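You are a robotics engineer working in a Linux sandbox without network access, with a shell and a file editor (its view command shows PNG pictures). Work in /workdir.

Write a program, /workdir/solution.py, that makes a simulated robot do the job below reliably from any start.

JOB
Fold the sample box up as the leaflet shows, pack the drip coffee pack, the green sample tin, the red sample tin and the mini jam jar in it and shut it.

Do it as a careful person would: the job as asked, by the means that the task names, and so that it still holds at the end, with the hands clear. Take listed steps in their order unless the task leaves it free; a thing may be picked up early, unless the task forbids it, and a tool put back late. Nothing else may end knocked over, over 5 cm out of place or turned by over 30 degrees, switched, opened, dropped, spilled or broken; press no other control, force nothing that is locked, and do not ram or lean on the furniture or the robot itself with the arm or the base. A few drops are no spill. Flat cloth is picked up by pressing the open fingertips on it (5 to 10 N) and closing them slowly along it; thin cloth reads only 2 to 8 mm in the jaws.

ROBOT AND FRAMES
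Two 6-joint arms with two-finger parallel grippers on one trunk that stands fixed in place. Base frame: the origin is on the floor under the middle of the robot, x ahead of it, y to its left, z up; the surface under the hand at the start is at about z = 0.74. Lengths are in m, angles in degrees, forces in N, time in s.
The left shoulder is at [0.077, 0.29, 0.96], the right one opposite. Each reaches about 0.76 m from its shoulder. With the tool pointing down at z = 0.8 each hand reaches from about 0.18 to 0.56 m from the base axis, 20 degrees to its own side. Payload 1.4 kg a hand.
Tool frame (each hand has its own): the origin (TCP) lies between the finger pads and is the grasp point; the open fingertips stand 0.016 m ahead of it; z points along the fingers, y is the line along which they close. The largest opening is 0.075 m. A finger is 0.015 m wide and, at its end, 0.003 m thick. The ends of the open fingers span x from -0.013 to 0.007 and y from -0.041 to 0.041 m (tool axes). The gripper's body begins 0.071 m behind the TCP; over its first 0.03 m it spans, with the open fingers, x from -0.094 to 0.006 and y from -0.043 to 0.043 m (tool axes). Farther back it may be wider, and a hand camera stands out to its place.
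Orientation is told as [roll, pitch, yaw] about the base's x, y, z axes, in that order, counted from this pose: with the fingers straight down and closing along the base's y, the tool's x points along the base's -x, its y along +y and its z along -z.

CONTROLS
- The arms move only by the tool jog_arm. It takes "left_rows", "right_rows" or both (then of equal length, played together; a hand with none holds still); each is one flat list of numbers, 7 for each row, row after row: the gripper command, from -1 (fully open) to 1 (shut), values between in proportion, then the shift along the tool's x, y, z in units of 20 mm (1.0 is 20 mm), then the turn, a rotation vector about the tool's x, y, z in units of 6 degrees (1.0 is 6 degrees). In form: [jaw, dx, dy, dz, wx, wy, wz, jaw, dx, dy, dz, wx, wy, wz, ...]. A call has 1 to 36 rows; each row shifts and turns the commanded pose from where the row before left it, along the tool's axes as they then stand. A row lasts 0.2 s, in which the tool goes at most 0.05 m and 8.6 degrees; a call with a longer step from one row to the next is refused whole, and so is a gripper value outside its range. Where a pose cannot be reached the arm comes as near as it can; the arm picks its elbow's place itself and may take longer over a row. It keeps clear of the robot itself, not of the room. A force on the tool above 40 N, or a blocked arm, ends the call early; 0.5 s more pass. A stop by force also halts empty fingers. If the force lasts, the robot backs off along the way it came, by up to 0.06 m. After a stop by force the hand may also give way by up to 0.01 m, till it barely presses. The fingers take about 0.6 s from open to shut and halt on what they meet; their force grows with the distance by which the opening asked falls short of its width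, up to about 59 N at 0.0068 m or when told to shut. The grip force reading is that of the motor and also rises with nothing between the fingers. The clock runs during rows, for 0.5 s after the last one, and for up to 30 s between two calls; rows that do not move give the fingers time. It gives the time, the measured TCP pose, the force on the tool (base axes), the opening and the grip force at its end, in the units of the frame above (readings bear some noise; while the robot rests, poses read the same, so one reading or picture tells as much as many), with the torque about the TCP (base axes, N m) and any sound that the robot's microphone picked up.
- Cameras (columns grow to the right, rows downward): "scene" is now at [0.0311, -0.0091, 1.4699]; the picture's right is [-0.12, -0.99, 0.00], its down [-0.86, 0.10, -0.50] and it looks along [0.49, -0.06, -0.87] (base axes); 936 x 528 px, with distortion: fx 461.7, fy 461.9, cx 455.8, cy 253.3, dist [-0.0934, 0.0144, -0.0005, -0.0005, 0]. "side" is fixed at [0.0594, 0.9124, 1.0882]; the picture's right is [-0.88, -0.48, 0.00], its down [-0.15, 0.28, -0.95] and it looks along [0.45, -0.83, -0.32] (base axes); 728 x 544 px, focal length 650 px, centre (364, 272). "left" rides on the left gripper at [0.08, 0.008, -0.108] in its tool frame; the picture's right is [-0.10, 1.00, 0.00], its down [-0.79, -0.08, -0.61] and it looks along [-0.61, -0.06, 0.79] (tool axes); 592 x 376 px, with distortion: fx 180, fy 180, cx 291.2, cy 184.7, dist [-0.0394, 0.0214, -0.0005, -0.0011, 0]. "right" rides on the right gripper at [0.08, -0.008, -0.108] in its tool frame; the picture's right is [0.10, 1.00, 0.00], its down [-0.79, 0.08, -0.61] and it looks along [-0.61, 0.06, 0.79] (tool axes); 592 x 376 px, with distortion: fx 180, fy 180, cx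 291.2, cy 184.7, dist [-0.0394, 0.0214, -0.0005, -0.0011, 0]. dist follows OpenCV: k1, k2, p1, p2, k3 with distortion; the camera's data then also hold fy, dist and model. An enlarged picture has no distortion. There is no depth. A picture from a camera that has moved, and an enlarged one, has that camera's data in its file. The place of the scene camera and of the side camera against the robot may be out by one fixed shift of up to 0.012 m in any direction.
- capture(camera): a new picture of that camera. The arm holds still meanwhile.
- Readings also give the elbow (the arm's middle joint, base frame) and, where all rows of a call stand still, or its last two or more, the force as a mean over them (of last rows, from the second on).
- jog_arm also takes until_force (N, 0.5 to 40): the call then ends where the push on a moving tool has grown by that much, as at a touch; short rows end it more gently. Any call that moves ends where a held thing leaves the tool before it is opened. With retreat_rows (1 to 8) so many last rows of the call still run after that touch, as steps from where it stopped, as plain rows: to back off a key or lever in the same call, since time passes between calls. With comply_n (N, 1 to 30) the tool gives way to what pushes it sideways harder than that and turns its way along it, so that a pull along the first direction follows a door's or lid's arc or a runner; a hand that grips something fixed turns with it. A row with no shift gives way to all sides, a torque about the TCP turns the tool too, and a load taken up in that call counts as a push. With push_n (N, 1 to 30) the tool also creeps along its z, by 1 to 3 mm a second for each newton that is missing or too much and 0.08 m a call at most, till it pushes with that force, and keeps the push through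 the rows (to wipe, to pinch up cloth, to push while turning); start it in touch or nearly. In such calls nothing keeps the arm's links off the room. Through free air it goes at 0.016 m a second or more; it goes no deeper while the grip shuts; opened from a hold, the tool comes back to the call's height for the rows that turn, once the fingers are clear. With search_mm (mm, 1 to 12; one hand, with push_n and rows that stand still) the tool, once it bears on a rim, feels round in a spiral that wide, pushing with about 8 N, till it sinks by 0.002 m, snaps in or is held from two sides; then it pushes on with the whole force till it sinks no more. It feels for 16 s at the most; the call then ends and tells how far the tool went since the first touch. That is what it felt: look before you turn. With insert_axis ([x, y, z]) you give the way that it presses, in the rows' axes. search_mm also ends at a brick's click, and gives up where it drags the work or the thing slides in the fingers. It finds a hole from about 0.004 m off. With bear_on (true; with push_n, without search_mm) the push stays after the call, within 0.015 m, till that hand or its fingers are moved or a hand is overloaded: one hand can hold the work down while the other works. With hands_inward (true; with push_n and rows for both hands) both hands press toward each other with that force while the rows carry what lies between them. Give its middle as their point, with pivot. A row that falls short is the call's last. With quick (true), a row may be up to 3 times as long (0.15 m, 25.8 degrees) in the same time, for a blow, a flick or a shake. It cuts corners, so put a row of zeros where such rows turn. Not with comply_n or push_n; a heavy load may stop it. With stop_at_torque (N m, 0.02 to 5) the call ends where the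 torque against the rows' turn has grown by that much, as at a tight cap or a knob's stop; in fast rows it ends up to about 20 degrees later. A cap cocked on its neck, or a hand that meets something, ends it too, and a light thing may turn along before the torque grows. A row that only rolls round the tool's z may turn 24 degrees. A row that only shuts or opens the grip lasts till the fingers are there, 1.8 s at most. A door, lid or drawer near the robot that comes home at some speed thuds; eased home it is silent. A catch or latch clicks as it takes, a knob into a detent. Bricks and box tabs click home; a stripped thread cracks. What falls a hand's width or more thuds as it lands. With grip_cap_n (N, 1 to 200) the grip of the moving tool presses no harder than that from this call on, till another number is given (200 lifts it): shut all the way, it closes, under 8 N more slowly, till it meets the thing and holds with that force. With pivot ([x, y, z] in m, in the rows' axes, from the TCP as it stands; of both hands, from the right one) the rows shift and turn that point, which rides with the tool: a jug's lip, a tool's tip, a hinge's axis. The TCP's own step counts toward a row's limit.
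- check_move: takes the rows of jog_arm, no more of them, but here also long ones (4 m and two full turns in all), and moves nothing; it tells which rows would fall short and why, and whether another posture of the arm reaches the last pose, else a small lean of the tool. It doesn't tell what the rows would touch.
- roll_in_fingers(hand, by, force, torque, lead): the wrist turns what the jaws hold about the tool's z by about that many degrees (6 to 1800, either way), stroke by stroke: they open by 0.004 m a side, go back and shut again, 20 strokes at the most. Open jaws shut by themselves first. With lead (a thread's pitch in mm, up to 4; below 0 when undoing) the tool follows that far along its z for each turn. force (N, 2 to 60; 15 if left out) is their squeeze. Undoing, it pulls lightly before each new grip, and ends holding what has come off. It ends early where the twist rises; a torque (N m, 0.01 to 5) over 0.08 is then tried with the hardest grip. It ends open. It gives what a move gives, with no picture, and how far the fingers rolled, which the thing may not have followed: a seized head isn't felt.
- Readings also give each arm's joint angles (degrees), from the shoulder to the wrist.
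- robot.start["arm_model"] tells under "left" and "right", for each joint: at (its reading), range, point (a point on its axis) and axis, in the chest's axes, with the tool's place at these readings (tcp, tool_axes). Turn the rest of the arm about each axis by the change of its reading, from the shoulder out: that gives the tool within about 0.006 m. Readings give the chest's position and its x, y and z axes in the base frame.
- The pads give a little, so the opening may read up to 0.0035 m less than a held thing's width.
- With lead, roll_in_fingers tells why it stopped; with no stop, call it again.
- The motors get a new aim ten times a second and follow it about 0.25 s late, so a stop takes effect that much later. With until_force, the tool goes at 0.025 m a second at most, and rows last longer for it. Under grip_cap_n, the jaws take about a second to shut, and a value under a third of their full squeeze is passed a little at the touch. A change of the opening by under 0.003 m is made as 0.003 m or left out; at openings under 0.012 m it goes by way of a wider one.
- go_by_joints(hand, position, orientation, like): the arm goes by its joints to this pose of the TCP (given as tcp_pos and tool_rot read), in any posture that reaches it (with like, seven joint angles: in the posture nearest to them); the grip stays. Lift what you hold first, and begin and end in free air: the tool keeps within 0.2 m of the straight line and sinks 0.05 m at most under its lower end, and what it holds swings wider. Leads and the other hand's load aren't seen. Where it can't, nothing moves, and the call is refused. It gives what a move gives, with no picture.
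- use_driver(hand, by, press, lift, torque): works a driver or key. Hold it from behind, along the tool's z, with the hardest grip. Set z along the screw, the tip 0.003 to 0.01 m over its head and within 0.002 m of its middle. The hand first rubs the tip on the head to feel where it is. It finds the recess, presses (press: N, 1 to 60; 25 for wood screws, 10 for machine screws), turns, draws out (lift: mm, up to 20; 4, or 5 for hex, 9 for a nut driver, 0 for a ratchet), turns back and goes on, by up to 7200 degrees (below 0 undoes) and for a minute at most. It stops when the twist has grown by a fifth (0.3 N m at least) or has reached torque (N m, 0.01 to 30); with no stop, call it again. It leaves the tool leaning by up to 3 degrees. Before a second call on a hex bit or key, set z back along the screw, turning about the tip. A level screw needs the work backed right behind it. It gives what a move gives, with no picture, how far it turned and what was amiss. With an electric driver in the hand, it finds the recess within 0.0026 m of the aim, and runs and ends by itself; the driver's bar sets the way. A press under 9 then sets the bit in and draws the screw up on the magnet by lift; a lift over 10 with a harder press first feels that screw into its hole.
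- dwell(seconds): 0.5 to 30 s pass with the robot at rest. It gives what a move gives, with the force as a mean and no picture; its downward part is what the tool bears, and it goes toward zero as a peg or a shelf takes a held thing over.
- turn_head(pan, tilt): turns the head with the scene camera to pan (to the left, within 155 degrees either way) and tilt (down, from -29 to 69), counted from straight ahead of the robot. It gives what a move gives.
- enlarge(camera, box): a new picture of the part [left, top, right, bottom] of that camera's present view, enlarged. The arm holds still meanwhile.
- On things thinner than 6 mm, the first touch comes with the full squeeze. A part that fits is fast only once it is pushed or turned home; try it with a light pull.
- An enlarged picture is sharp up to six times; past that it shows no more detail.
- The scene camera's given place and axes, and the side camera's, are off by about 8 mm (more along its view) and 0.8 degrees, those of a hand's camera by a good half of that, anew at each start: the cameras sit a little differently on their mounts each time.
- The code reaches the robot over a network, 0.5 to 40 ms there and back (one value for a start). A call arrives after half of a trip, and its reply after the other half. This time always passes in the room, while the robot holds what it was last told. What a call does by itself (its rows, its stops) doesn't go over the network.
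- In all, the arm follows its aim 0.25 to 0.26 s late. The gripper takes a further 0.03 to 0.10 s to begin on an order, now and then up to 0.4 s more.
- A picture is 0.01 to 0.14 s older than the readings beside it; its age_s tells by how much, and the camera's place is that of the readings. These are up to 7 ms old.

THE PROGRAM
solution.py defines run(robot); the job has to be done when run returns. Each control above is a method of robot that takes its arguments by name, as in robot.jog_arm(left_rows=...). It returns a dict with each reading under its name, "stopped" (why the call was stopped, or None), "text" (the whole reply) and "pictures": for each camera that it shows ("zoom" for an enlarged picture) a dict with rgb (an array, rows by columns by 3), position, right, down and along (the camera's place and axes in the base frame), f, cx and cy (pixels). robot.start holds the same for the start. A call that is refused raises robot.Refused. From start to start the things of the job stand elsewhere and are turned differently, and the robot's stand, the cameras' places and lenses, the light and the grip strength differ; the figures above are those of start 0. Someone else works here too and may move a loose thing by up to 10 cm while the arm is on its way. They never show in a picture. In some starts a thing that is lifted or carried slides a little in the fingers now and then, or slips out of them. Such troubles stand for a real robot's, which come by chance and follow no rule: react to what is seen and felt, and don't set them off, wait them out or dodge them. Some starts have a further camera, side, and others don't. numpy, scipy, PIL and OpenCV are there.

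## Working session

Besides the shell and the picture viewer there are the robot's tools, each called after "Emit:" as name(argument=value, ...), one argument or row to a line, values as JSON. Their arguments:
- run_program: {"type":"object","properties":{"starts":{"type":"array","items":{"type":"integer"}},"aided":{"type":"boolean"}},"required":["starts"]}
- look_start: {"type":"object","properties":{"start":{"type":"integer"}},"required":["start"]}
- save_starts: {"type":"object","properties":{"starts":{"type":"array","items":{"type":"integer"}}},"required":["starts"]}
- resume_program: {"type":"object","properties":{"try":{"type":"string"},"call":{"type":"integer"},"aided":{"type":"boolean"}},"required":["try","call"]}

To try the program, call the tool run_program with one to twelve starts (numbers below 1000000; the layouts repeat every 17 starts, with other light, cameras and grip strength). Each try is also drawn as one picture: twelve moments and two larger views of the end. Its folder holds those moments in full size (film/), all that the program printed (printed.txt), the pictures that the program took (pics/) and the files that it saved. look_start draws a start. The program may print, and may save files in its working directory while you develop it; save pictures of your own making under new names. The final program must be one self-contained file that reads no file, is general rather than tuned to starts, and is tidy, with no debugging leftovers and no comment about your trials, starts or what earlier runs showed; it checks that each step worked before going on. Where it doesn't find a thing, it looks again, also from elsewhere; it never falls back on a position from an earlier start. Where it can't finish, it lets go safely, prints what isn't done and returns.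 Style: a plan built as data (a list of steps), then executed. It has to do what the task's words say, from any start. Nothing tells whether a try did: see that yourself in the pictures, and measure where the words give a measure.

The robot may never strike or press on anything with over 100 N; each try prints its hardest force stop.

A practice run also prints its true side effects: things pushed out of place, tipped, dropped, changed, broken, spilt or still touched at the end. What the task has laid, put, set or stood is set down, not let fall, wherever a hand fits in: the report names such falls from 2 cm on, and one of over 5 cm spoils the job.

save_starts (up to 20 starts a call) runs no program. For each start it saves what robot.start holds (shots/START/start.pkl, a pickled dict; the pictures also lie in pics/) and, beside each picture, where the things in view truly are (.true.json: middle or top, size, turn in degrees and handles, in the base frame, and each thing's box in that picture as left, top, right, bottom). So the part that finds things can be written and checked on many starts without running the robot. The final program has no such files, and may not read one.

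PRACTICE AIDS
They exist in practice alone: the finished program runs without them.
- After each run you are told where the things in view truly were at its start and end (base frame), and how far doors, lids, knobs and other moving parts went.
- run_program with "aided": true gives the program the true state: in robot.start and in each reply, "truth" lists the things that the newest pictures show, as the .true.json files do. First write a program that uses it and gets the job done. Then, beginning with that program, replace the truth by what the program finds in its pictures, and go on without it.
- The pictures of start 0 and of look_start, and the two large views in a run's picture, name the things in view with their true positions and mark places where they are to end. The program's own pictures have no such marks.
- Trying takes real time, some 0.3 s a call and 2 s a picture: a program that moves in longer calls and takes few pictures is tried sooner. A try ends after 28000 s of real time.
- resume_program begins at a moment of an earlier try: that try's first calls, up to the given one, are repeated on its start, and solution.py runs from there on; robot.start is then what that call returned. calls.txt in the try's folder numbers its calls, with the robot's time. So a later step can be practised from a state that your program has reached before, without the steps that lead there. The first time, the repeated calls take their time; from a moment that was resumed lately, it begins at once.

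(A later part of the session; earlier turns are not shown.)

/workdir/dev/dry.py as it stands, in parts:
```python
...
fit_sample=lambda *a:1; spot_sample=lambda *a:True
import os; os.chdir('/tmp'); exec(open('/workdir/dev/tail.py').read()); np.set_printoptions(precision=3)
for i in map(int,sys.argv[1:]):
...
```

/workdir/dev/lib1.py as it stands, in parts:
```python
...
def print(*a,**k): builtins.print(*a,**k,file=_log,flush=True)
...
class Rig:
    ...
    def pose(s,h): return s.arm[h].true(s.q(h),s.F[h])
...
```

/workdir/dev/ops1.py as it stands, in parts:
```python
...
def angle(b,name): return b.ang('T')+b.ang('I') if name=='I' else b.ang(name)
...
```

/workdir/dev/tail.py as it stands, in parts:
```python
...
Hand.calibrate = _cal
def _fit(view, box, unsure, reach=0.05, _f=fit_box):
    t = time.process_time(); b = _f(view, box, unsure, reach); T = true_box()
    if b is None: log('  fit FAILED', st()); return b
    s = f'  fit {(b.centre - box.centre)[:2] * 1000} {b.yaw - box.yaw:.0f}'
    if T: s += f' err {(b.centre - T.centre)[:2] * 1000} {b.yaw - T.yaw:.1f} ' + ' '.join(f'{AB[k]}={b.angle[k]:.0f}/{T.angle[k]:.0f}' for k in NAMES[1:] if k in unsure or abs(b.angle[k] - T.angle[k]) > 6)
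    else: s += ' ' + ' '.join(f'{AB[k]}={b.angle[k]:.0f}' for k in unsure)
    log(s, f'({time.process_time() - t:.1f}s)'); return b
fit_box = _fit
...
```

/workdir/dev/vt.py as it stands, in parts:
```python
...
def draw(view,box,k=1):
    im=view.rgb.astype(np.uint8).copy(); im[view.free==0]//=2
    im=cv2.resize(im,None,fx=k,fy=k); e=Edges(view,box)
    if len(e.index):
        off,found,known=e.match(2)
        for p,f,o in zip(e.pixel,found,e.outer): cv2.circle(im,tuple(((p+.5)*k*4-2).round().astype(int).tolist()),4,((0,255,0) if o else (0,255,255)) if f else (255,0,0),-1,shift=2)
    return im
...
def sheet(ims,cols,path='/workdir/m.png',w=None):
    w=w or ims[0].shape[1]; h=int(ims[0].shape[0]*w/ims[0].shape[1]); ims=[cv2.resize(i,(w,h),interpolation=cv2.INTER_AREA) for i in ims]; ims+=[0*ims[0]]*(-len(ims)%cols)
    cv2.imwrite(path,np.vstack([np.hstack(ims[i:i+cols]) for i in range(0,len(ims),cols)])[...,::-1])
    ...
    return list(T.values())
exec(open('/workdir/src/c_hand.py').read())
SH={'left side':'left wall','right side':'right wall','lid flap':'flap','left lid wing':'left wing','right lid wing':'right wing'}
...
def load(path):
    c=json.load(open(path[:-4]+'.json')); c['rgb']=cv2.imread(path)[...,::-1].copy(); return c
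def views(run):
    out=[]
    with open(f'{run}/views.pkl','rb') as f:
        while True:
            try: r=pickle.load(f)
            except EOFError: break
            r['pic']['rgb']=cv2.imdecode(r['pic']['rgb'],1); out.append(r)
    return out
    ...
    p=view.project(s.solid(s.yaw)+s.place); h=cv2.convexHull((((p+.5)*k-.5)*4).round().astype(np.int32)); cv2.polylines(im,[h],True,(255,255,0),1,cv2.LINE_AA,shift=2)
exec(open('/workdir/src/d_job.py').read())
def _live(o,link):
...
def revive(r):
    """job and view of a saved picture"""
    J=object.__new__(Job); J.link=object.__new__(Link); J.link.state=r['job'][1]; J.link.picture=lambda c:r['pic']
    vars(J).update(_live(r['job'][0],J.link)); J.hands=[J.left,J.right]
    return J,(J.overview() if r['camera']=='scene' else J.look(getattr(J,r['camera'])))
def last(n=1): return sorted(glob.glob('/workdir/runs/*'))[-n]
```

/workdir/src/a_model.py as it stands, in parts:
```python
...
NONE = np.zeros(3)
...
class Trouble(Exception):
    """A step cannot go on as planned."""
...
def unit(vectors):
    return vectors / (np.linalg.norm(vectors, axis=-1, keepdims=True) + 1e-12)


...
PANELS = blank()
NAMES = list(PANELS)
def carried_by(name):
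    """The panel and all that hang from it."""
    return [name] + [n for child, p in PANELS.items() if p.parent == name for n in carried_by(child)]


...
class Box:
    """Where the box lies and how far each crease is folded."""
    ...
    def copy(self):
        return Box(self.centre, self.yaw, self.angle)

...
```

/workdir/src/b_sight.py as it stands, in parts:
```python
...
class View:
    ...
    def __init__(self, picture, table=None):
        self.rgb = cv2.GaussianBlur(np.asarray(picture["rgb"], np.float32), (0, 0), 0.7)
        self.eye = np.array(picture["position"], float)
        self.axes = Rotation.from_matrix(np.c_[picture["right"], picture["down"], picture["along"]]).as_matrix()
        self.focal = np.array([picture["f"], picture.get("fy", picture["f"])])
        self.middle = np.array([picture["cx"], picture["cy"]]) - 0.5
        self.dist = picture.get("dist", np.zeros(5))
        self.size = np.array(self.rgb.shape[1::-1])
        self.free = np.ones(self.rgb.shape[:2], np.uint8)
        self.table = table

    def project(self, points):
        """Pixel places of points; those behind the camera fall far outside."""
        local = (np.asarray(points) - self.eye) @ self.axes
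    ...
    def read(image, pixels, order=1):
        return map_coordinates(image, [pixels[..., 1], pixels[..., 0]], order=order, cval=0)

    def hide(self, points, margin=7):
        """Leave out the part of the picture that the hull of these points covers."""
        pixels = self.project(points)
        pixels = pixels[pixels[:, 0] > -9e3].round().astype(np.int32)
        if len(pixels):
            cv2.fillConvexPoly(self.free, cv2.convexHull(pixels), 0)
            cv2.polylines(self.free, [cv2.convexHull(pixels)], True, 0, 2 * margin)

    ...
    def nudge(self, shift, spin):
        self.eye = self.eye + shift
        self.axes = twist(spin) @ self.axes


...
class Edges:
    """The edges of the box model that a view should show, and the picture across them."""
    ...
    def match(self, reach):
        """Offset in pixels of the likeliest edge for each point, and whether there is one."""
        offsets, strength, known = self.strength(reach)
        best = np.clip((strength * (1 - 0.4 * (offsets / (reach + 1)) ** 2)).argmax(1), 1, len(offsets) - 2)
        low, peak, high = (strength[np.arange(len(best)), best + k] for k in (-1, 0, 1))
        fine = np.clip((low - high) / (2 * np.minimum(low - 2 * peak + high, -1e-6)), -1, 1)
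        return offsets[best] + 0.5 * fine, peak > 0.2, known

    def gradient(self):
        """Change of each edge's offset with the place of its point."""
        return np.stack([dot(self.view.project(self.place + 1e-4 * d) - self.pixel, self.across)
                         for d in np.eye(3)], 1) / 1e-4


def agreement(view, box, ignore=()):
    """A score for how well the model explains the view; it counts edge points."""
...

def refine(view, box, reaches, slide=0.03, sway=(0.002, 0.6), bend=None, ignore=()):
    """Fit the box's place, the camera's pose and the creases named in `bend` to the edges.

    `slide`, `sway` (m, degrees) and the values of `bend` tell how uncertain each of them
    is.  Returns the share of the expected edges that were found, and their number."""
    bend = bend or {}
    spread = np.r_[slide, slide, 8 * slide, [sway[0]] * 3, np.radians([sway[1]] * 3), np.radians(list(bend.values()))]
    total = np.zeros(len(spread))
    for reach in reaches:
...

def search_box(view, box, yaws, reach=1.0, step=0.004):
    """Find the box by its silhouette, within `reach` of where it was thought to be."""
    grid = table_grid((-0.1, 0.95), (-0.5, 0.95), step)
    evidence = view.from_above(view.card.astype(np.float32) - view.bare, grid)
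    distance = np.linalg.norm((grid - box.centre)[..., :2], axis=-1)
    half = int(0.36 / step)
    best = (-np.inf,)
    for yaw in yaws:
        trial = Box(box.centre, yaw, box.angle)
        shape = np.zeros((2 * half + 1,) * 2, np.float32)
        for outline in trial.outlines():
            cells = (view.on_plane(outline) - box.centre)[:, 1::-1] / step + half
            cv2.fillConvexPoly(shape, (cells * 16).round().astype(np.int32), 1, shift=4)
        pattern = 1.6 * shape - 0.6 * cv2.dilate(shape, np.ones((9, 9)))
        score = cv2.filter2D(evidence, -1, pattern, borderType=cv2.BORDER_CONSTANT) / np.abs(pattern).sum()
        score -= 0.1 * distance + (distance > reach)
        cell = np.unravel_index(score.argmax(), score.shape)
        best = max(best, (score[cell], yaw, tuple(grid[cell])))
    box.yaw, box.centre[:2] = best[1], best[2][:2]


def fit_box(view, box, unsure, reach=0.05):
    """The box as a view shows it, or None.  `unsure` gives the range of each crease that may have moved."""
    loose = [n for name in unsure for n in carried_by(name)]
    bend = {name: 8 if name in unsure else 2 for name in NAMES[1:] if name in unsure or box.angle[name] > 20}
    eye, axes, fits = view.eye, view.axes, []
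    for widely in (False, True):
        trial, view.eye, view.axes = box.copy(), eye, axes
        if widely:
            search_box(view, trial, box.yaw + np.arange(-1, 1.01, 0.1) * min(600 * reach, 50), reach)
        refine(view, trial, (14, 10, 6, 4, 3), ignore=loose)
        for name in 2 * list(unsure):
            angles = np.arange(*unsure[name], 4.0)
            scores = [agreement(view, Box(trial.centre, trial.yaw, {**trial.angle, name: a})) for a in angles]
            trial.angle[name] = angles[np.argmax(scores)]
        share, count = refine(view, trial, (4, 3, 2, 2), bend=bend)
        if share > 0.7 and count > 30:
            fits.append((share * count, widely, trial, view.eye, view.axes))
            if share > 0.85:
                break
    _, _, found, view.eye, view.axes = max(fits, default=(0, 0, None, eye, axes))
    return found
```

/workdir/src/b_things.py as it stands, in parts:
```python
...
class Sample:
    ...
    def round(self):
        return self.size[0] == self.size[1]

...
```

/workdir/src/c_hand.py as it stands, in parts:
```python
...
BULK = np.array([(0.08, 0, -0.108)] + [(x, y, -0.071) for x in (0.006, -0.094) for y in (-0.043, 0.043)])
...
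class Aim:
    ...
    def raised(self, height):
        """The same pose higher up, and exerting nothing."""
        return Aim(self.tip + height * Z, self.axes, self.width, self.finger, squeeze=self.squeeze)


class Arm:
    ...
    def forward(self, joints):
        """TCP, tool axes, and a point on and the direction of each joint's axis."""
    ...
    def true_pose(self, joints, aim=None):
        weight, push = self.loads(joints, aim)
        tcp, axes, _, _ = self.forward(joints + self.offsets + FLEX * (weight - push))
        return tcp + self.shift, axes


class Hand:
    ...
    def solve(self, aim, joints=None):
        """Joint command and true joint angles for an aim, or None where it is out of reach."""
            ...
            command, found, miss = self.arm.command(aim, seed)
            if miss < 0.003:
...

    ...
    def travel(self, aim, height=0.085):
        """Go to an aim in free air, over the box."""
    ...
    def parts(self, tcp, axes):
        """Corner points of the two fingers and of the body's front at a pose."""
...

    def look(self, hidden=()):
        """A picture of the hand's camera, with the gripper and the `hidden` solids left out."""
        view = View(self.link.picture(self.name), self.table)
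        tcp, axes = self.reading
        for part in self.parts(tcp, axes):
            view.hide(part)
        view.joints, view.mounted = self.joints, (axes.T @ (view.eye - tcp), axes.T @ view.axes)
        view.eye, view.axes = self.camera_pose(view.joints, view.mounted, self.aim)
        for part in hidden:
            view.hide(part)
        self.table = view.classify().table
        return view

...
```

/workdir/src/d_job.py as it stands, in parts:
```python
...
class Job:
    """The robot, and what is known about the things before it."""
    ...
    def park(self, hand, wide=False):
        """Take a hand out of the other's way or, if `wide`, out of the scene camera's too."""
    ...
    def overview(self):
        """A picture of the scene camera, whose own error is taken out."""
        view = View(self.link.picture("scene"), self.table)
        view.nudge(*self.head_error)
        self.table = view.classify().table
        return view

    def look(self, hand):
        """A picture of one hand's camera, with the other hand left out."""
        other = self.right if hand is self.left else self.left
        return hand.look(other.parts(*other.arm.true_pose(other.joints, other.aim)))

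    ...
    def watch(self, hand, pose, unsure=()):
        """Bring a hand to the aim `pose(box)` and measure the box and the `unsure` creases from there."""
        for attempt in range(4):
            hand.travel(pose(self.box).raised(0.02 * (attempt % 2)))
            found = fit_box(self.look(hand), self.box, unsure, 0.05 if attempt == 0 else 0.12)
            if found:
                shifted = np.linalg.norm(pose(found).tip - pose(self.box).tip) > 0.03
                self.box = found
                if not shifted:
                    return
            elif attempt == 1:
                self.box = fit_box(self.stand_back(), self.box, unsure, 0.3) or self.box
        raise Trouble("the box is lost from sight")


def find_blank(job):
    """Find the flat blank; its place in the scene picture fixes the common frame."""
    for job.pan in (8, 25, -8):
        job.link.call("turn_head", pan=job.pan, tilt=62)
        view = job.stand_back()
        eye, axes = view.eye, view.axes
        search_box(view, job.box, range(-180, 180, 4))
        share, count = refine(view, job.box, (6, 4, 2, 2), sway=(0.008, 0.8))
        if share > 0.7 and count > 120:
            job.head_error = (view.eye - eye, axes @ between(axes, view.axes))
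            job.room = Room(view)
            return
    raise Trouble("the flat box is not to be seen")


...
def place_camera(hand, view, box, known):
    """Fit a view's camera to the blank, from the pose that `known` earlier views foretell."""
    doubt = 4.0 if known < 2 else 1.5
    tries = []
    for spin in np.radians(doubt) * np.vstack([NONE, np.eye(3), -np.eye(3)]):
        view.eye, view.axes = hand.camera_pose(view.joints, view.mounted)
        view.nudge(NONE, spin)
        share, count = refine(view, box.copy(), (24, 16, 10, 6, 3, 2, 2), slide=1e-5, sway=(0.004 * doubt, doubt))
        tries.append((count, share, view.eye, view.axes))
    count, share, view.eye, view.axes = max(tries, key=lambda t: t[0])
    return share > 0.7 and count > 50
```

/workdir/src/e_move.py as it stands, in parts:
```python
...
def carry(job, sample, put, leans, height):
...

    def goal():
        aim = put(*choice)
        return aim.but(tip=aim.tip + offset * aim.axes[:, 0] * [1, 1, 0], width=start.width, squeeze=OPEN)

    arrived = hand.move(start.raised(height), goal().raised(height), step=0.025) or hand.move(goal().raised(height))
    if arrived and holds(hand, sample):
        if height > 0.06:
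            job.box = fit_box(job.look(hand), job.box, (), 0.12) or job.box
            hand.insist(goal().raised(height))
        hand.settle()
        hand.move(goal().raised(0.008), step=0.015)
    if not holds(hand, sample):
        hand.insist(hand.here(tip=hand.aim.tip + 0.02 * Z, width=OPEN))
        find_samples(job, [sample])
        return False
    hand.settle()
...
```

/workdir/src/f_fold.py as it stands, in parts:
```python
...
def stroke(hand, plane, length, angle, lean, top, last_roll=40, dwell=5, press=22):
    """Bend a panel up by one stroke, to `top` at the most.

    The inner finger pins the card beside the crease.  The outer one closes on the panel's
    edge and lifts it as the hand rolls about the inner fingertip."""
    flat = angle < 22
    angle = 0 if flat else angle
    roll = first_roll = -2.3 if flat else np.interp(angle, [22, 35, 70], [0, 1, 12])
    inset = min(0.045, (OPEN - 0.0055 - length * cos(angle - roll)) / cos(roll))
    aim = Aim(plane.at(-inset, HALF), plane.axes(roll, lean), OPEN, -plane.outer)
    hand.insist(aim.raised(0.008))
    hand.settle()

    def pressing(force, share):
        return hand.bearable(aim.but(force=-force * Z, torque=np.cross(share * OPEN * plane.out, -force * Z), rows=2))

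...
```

View /workdir/m.png

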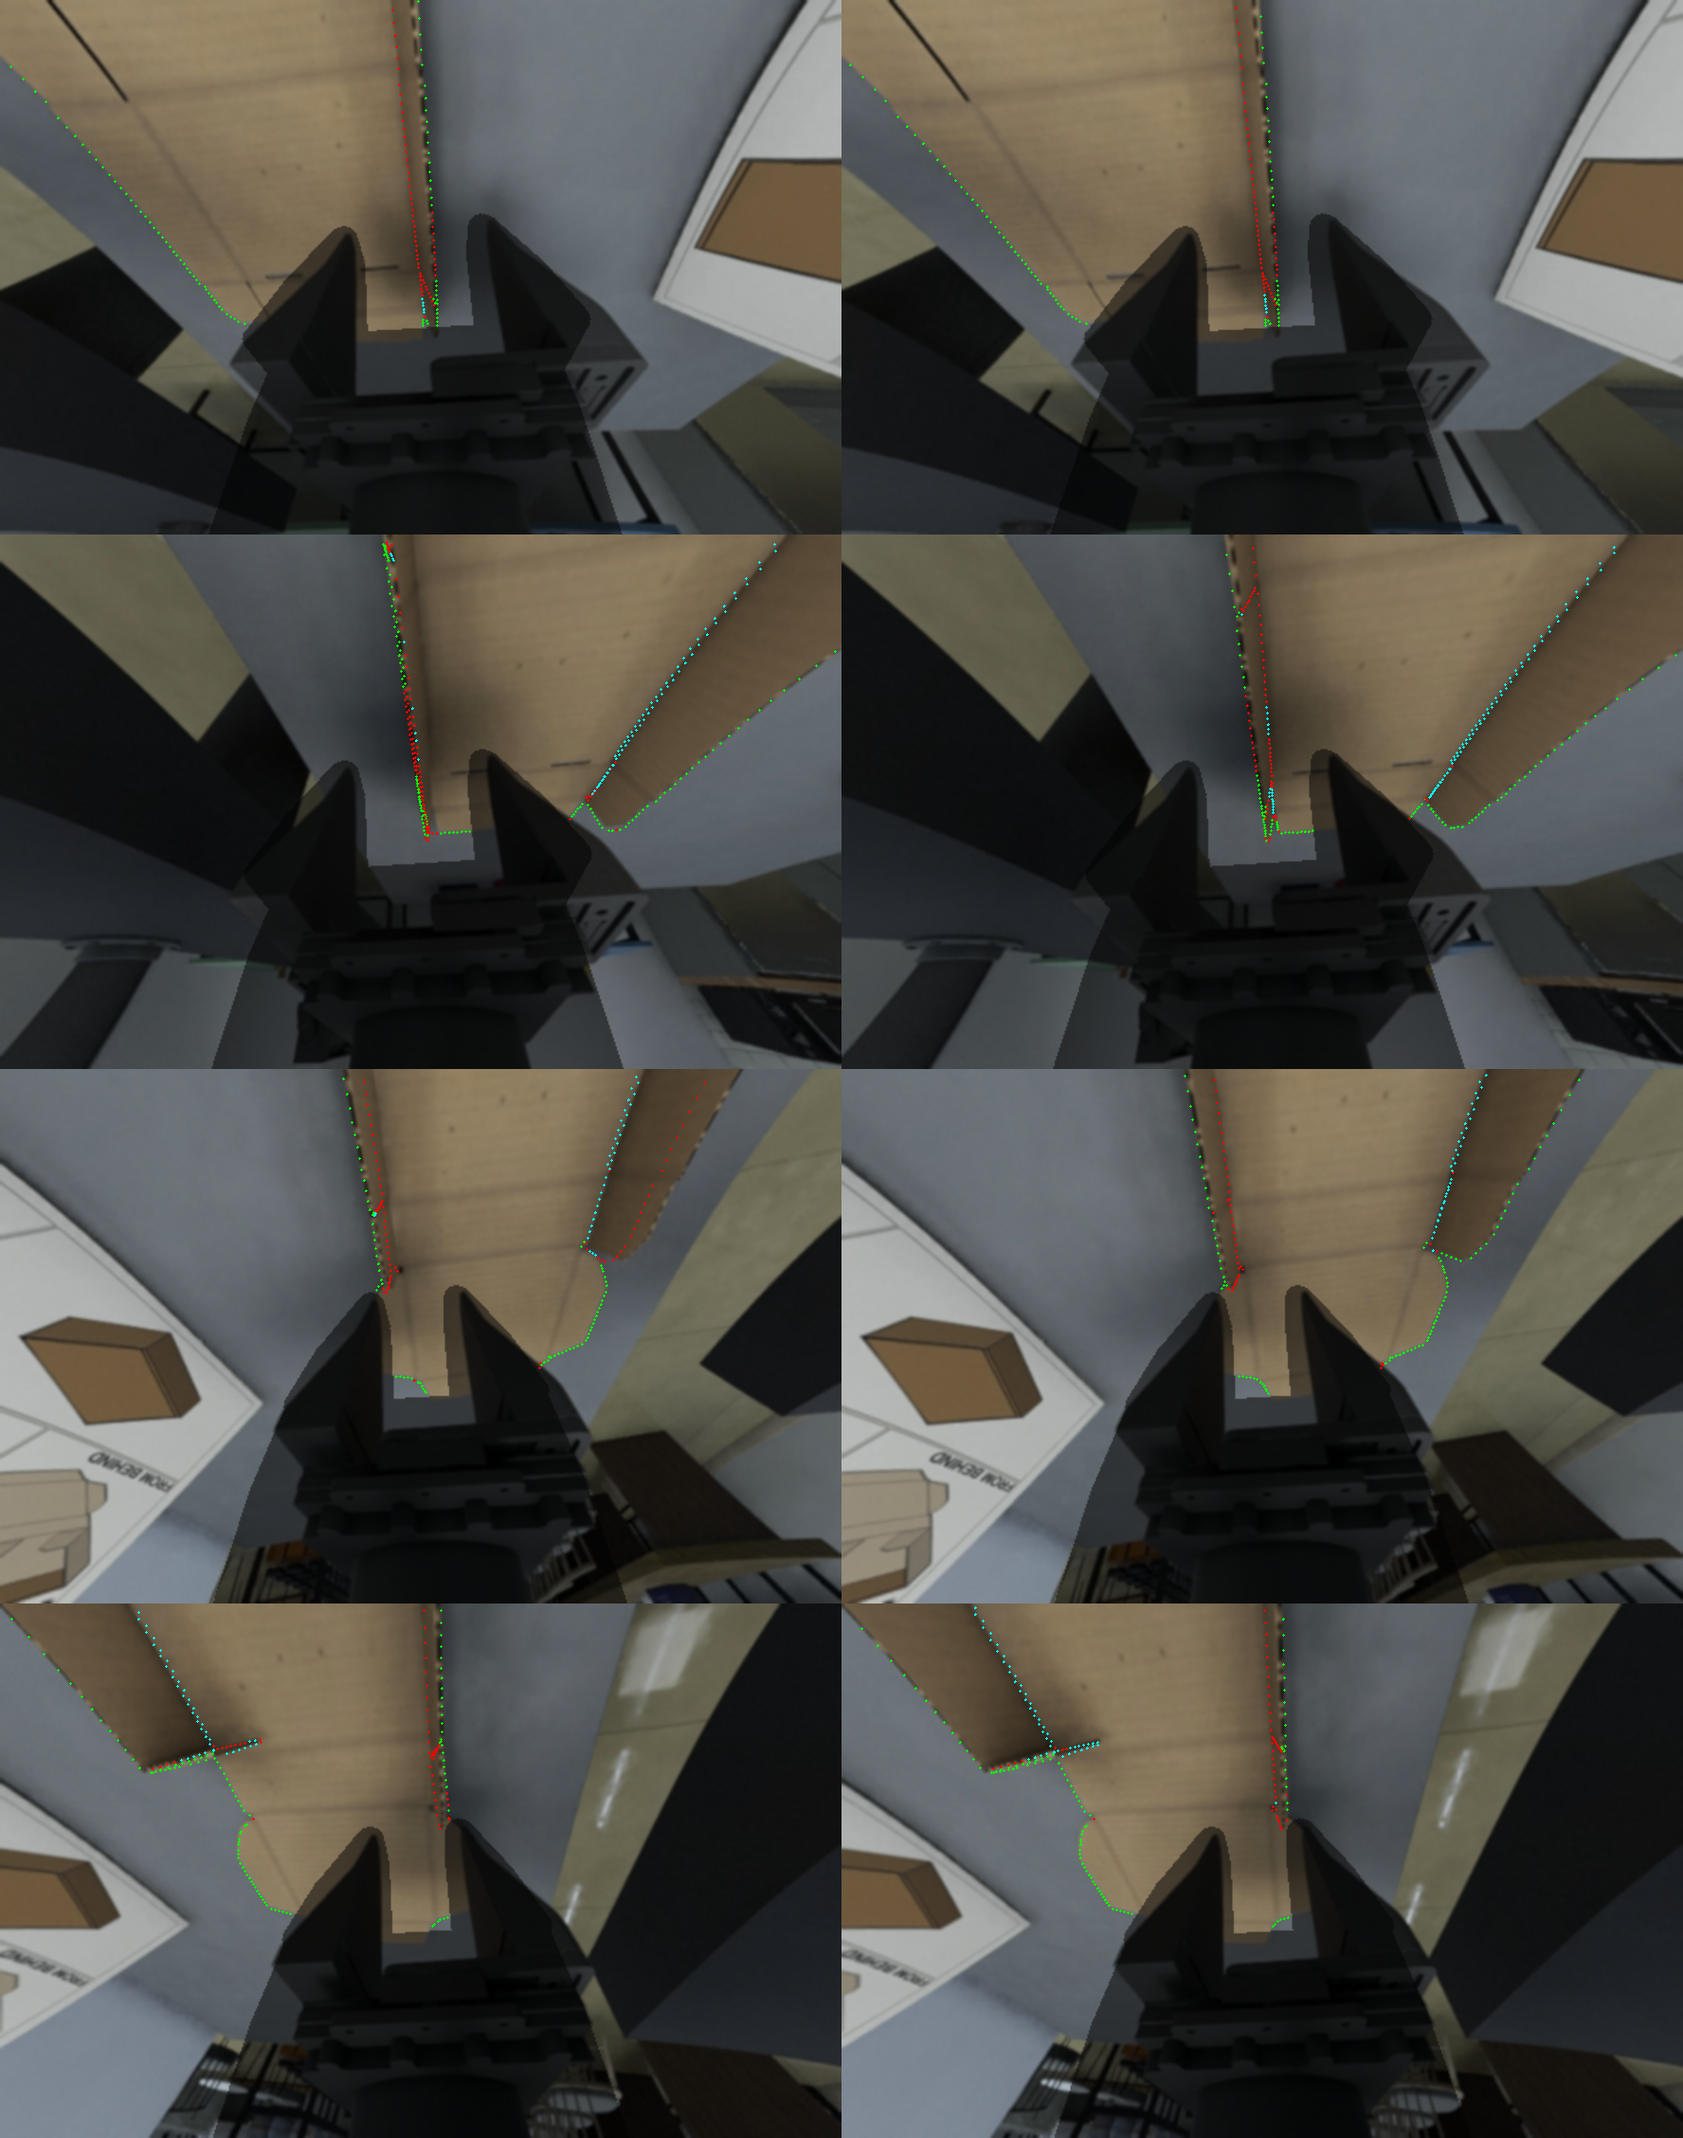

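```bash
cd /workdir; python3 - <<'E'
s=open('src/b_sight.py').read()
a=s.index('def refine('); b=s.index('def search_box(')
s=s[:a]+'''def refine(views, box, reaches, slide=0.03, bend=None, ignore=()):
    """Fit the box's place, the cameras' poses and the creases named in `bend` to the edges.

    `slide`, each view's `sway` and the values of `bend` tell how uncertain they are; `reaches`
    are the distances (mm) over which edges are sought, round by round.  Returns for each
    view the share of the expected edges that were found, and their number."""
    bend = bend or {}
    sways = [[view.sway[0]] * 3 + [np.radians(view.sway[1])] * 3 for view in views]
    spread = np.r_[slide, slide, 8 * slide, np.radians(list(bend.values())), np.ravel(sways)]
    total = np.zeros(len(spread))
    for reach in reaches:
        blocks = []
        for k, view in enumerate(views):
            edges = Edges(view, box, ignore)
            pixels = max(2, round(0.001 * reach * view.focal[0] / np.linalg.norm(box.centre - view.eye)))
            offset, found, known = edges.match(pixels)
            grad = edges.gradient()
            columns = [grad[:, :2], np.cross(edges.place - box.centre, grad)[:, 2:]]
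            for name in bend:
                axes, shift = (f[NAMES.index(name)] for f in edges.frames)
                lever = edges.place - axes @ PANELS[name].hinge - shift
                moved = np.isin(edges.index, [NAMES.index(n) for n in carried_by(name)])
                columns.append((moved * (np.cross(lever, grad) @ axes @ PANELS[name].axis))[:, None])
            own = -np.c_[grad, np.cross(edges.place - view.eye, grad)]
            columns += [own * (i == k) for i in range(len(views))]
            blocks.append((np.hstack(columns) * spread, offset, found * edges.weight * np.where(edges.outer, 0.3, 0.06),
                           np.full(len(offset), pixels), edges.outer & known, edges.outer & found, np.full(len(offset), k)))
        jacobian, offset, trust, pixels, known, found, source = (np.concatenate(part) for part in zip(*blocks))
        step = np.zeros(len(spread))
        for share in np.geomspace(1, 1 / 6, 6):
            weight = trust / (1 + ((offset - jacobian @ step) / np.maximum(0.7, share * pixels)) ** 2)
            step = np.linalg.solve(jacobian.T @ (weight[:, None] * jacobian) + np.eye(len(step)),
                                   jacobian.T @ (weight * offset) - total)
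        found &= np.abs(offset - jacobian @ step) < 1.5
        total += step
        place, creases, cameras = np.split(step * spread, [3, 3 + len(bend)])
        box.centre[:2] += place[:2]
        box.yaw += np.degrees(place[2])
        for name, change in zip(bend, creases):
            box.angle[name] += np.degrees(change)
        for view, change in zip(views, cameras.reshape(-1, 6)):
            view.nudge(change[:3], change[3:])
    counts = np.bincount(source[found], minlength=len(views))
    return counts / np.maximum(np.bincount(source[known | found], minlength=len(views)), 1), counts


'''+s[b:]
a=s.index('def fit_box(')
s=s[:a]+'''def fit_box(views, box, unsure):
    """The box as the views show it, or None.  `unsure` gives the range of each crease that may have moved."""
    loose = [n for name in unsure for n in carried_by(name)]
    bend = {name: 8 if name in unsure else 3 for name in NAMES[1:] if name in unsure or box.angle[name] > 12}
    cameras, fits = [(view.eye, view.axes) for view in views], []
    for reach in (0, 0.05, 0.25):
        trial = box.copy()
        for view, camera in zip(views, cameras):
            view.eye, view.axes = camera
        if reach:
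            search_box(views[0], trial, box.yaw + np.linspace(-1, 1, 21) * (10 + 140 * reach), reach)
        refine(views[:1], trial, (22, 14, 8), ignore=loose)
        refine(views, trial, (8, 5, 3), ignore=loose)
        for name in list(unsure) * min(2, len(unsure)):
            angles = np.arange(*unsure[name], 4.0)
            trials = [Box(trial.centre, trial.yaw, {**trial.angle, name: angle}) for angle in angles]
            trial.angle[name] = angles[np.argmax([sum(agreement(view, t) for view in views) for t in trials])]
        shares, counts = refine(views, trial, (6, 4, 2, 2), bend=bend)
        share = (counts.sum() / np.maximum(counts / np.maximum(shares, 0.01), 1).sum())
        if share > 0.7 and counts.sum() > 50:
            fits.append((share * counts.sum(), reach, trial))
            if share > 0.82:
                break
    return max(fits)[2] if fits else None
'''
s=s.replace('''        self.table = table

''','''        self.table = table
        self.sway = (0.001, 0.4)    # how far the camera may be from its pose, m and degrees

''',1)
s=s.replace('''        best = np.clip((strength * (1 - 0.4 * (offsets / (reach + 1)) ** 2)).argmax(1), 1, len(offsets) - 2)''','''        best = np.clip((strength * (1 - 0.4 * (offsets / (reach + 1)) ** 2)).argmax(1), 1, len(offsets) - 2)''')
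open('src/b_sight.py','w').write(s)

s=open('src/c_hand.py').read()
s=s.replace('''    def look(self, hidden=()):''','''    def solids(self):
        """Corner points of solids that cover the whole arm."""
        tcp, axes = self.arm.true_pose(self.joints, self.aim)
        joints = self.arm.forward(self.joints + self.arm.offsets)[2] + self.arm.shift
        ball = unit(np.stack(np.meshgrid(*[(-1, 0, 1)] * 3), -1).reshape(-1, 3))
        wrist, camera, rod = tcp + np.array([(0, 0, -0.11), BULK[0], (-0.15, 0, -0.15)]) @ axes.T
        limbs = [(joints[1], joints[2], 0.06), (joints[2], joints[3], 0.055), (joints[3], joints[4], 0.055),
                 (joints[4], wrist, 0.045), (wrist, camera, 0.028), (wrist, rod, 0.022)]
        body = tcp + np.array([(x, y, z) for x in (-0.045, 0.02) for y in (-0.055, 0.055) for z in (-0.06, -0.1)]) @ axes.T
        return self.parts(tcp, axes) + [body] + [np.r_[a + radius * ball, b + radius * ball] for a, b, radius in limbs]

    def look(self, hidden=()):''')
open('src/c_hand.py','w').write(s)

s=open('src/d_job.py').read()
s=s.replace('''        view.nudge(*self.head_error)
''','''        view.nudge(*self.head_error)
        view.sway = (0.004, 0.2)
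        for solid in self.left.solids() + self.right.solids():
            view.hide(solid, 2)
''')
s=s.replace('''        other = self.right if hand is self.left else self.left
        return hand.look(other.parts(*other.arm.true_pose(other.joints, other.aim)))''','''        return hand.look((self.right if hand is self.left else self.left).solids())''')
a=s.index('        for attempt in range(4):\n            hand.travel(pose'); b=s.index('        raise Trouble("the box is lost')
s=s[:a]+'''        for attempt in range(4):
            hand.travel(pose(self.box).raised(0.02 * (attempt % 2)))
            found = fit_box([self.overview(), self.look(hand)], self.box, unsure)
            if found:
                shifted = np.linalg.norm(pose(found).tip - pose(self.box).tip) > 0.03
                self.box = found
                if not shifted:
                    return
            elif attempt:
                self.park(hand, wide=True)
                self.box = fit_box([self.overview()], self.box, unsure) or self.box
'''+s[b:]
s=s.replace('''        share, count = refine(view, job.box, (6, 4, 2, 2), sway=(0.008, 0.8))
        if share > 0.7 and count > 120:''','''        view.sway = (0.008, 0.8)
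        (share,), (count,) = refine([view], job.box, (11, 7, 3, 3))
        if share > 0.7 and count > 120:''')
s=s.replace('''        share, count = refine(view, box.copy(), (24, 16, 10, 6, 3, 2, 2), slide=1e-5, sway=(0.004 * doubt, doubt))''','''        (share,), (count,) = refine([view], box.copy(), (34, 22, 14, 8, 4, 2, 2), slide=1e-5)''')
s=s.replace('''    tries = []
''','''    view.sway, tries = (0.004 * doubt, doubt), []
''')
open('src/d_job.py','w').write(s)
s=open('src/e_move.py').read()
s=s.replace("job.box = fit_box(job.look(hand), job.box, (), 0.12) or job.box","job.box = fit_box([job.overview(), job.look(hand)], job.box, ()) or job.box")
open('src/e_move.py','w').write(s)
s=open('src/f_fold.py').read()
s=s.replace("flat = angle < 22","flat = angle < 13").replace("np.interp(angle, [22, 35, 70], [0, 1, 12])","np.interp(angle, [13, 35, 70], [-0.5, 1, 12])")
open('src/f_fold.py','w').write(s)
s=open('dev/tail.py').read()
s=s.replace("def _fit(view, box, unsure, reach=0.05, _f=fit_box):\n    t = time.process_time(); b = _f(view, box, unsure, reach)","def _fit(view, box, unsure, _f=fit_box):\n    t = time.process_time(); b = _f(view, box, unsure)")
open('dev/tail.py','w').write(s)
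E
cat > /tmp/t.py <<'E'
exec(open('/workdir/dev/vt.py').read())
V=[r for r in views(last()) if r['camera']=='scene']; print([round(r['job'][1]['time_s']) for r in V])
r=V[-1]; J,v=revive(r); b=fit_box([v],J.box,{'left wall':(0,110),'right back ear':(0,130)}); print(b.centre,b.yaw,b.angle); ims=[draw(v,b,1)]
V=views('/workdir/runs/090_start13'); r=V[0]; r['job'][0]['head_error']=(NONE,NONE)
for i in (0,3,11):
    st=pickle.load(open(f'shots/{i}/start.pkl','rb'))
    class Rb: start=st
    J=Job(Rb); J.link.picture=lambda c:st['pictures'][c]; v=J.overview(); im=v.rgb.astype(np.uint8); im[v.free==0]=im[v.free==0]//2+[90,0,0]; ims.append(im)
sheet(ims,2,w=760)
E
python3 /tmp/t.py
```

```text
[56, 350]
[0.4 0.2 0.7] -1.576915576404555 {'base': 0.0, 'front wall': 0.0, 'wall top': 0.0, 'inner wall': 0.0, 'back wall': 0.0, 'lid': 0.0, 'flap': 0.0, 'right wall': np.float64(76.75178946859837), 'right wing': 0.0, 'right back ear': np.float64(92.47716262775923), 'right front ear': 0.0, 'left wall': np.float64(79.11105479395137), 'left wing': 0.0, 'left back ear': 0.0, 'left front ear': 0.0}
```

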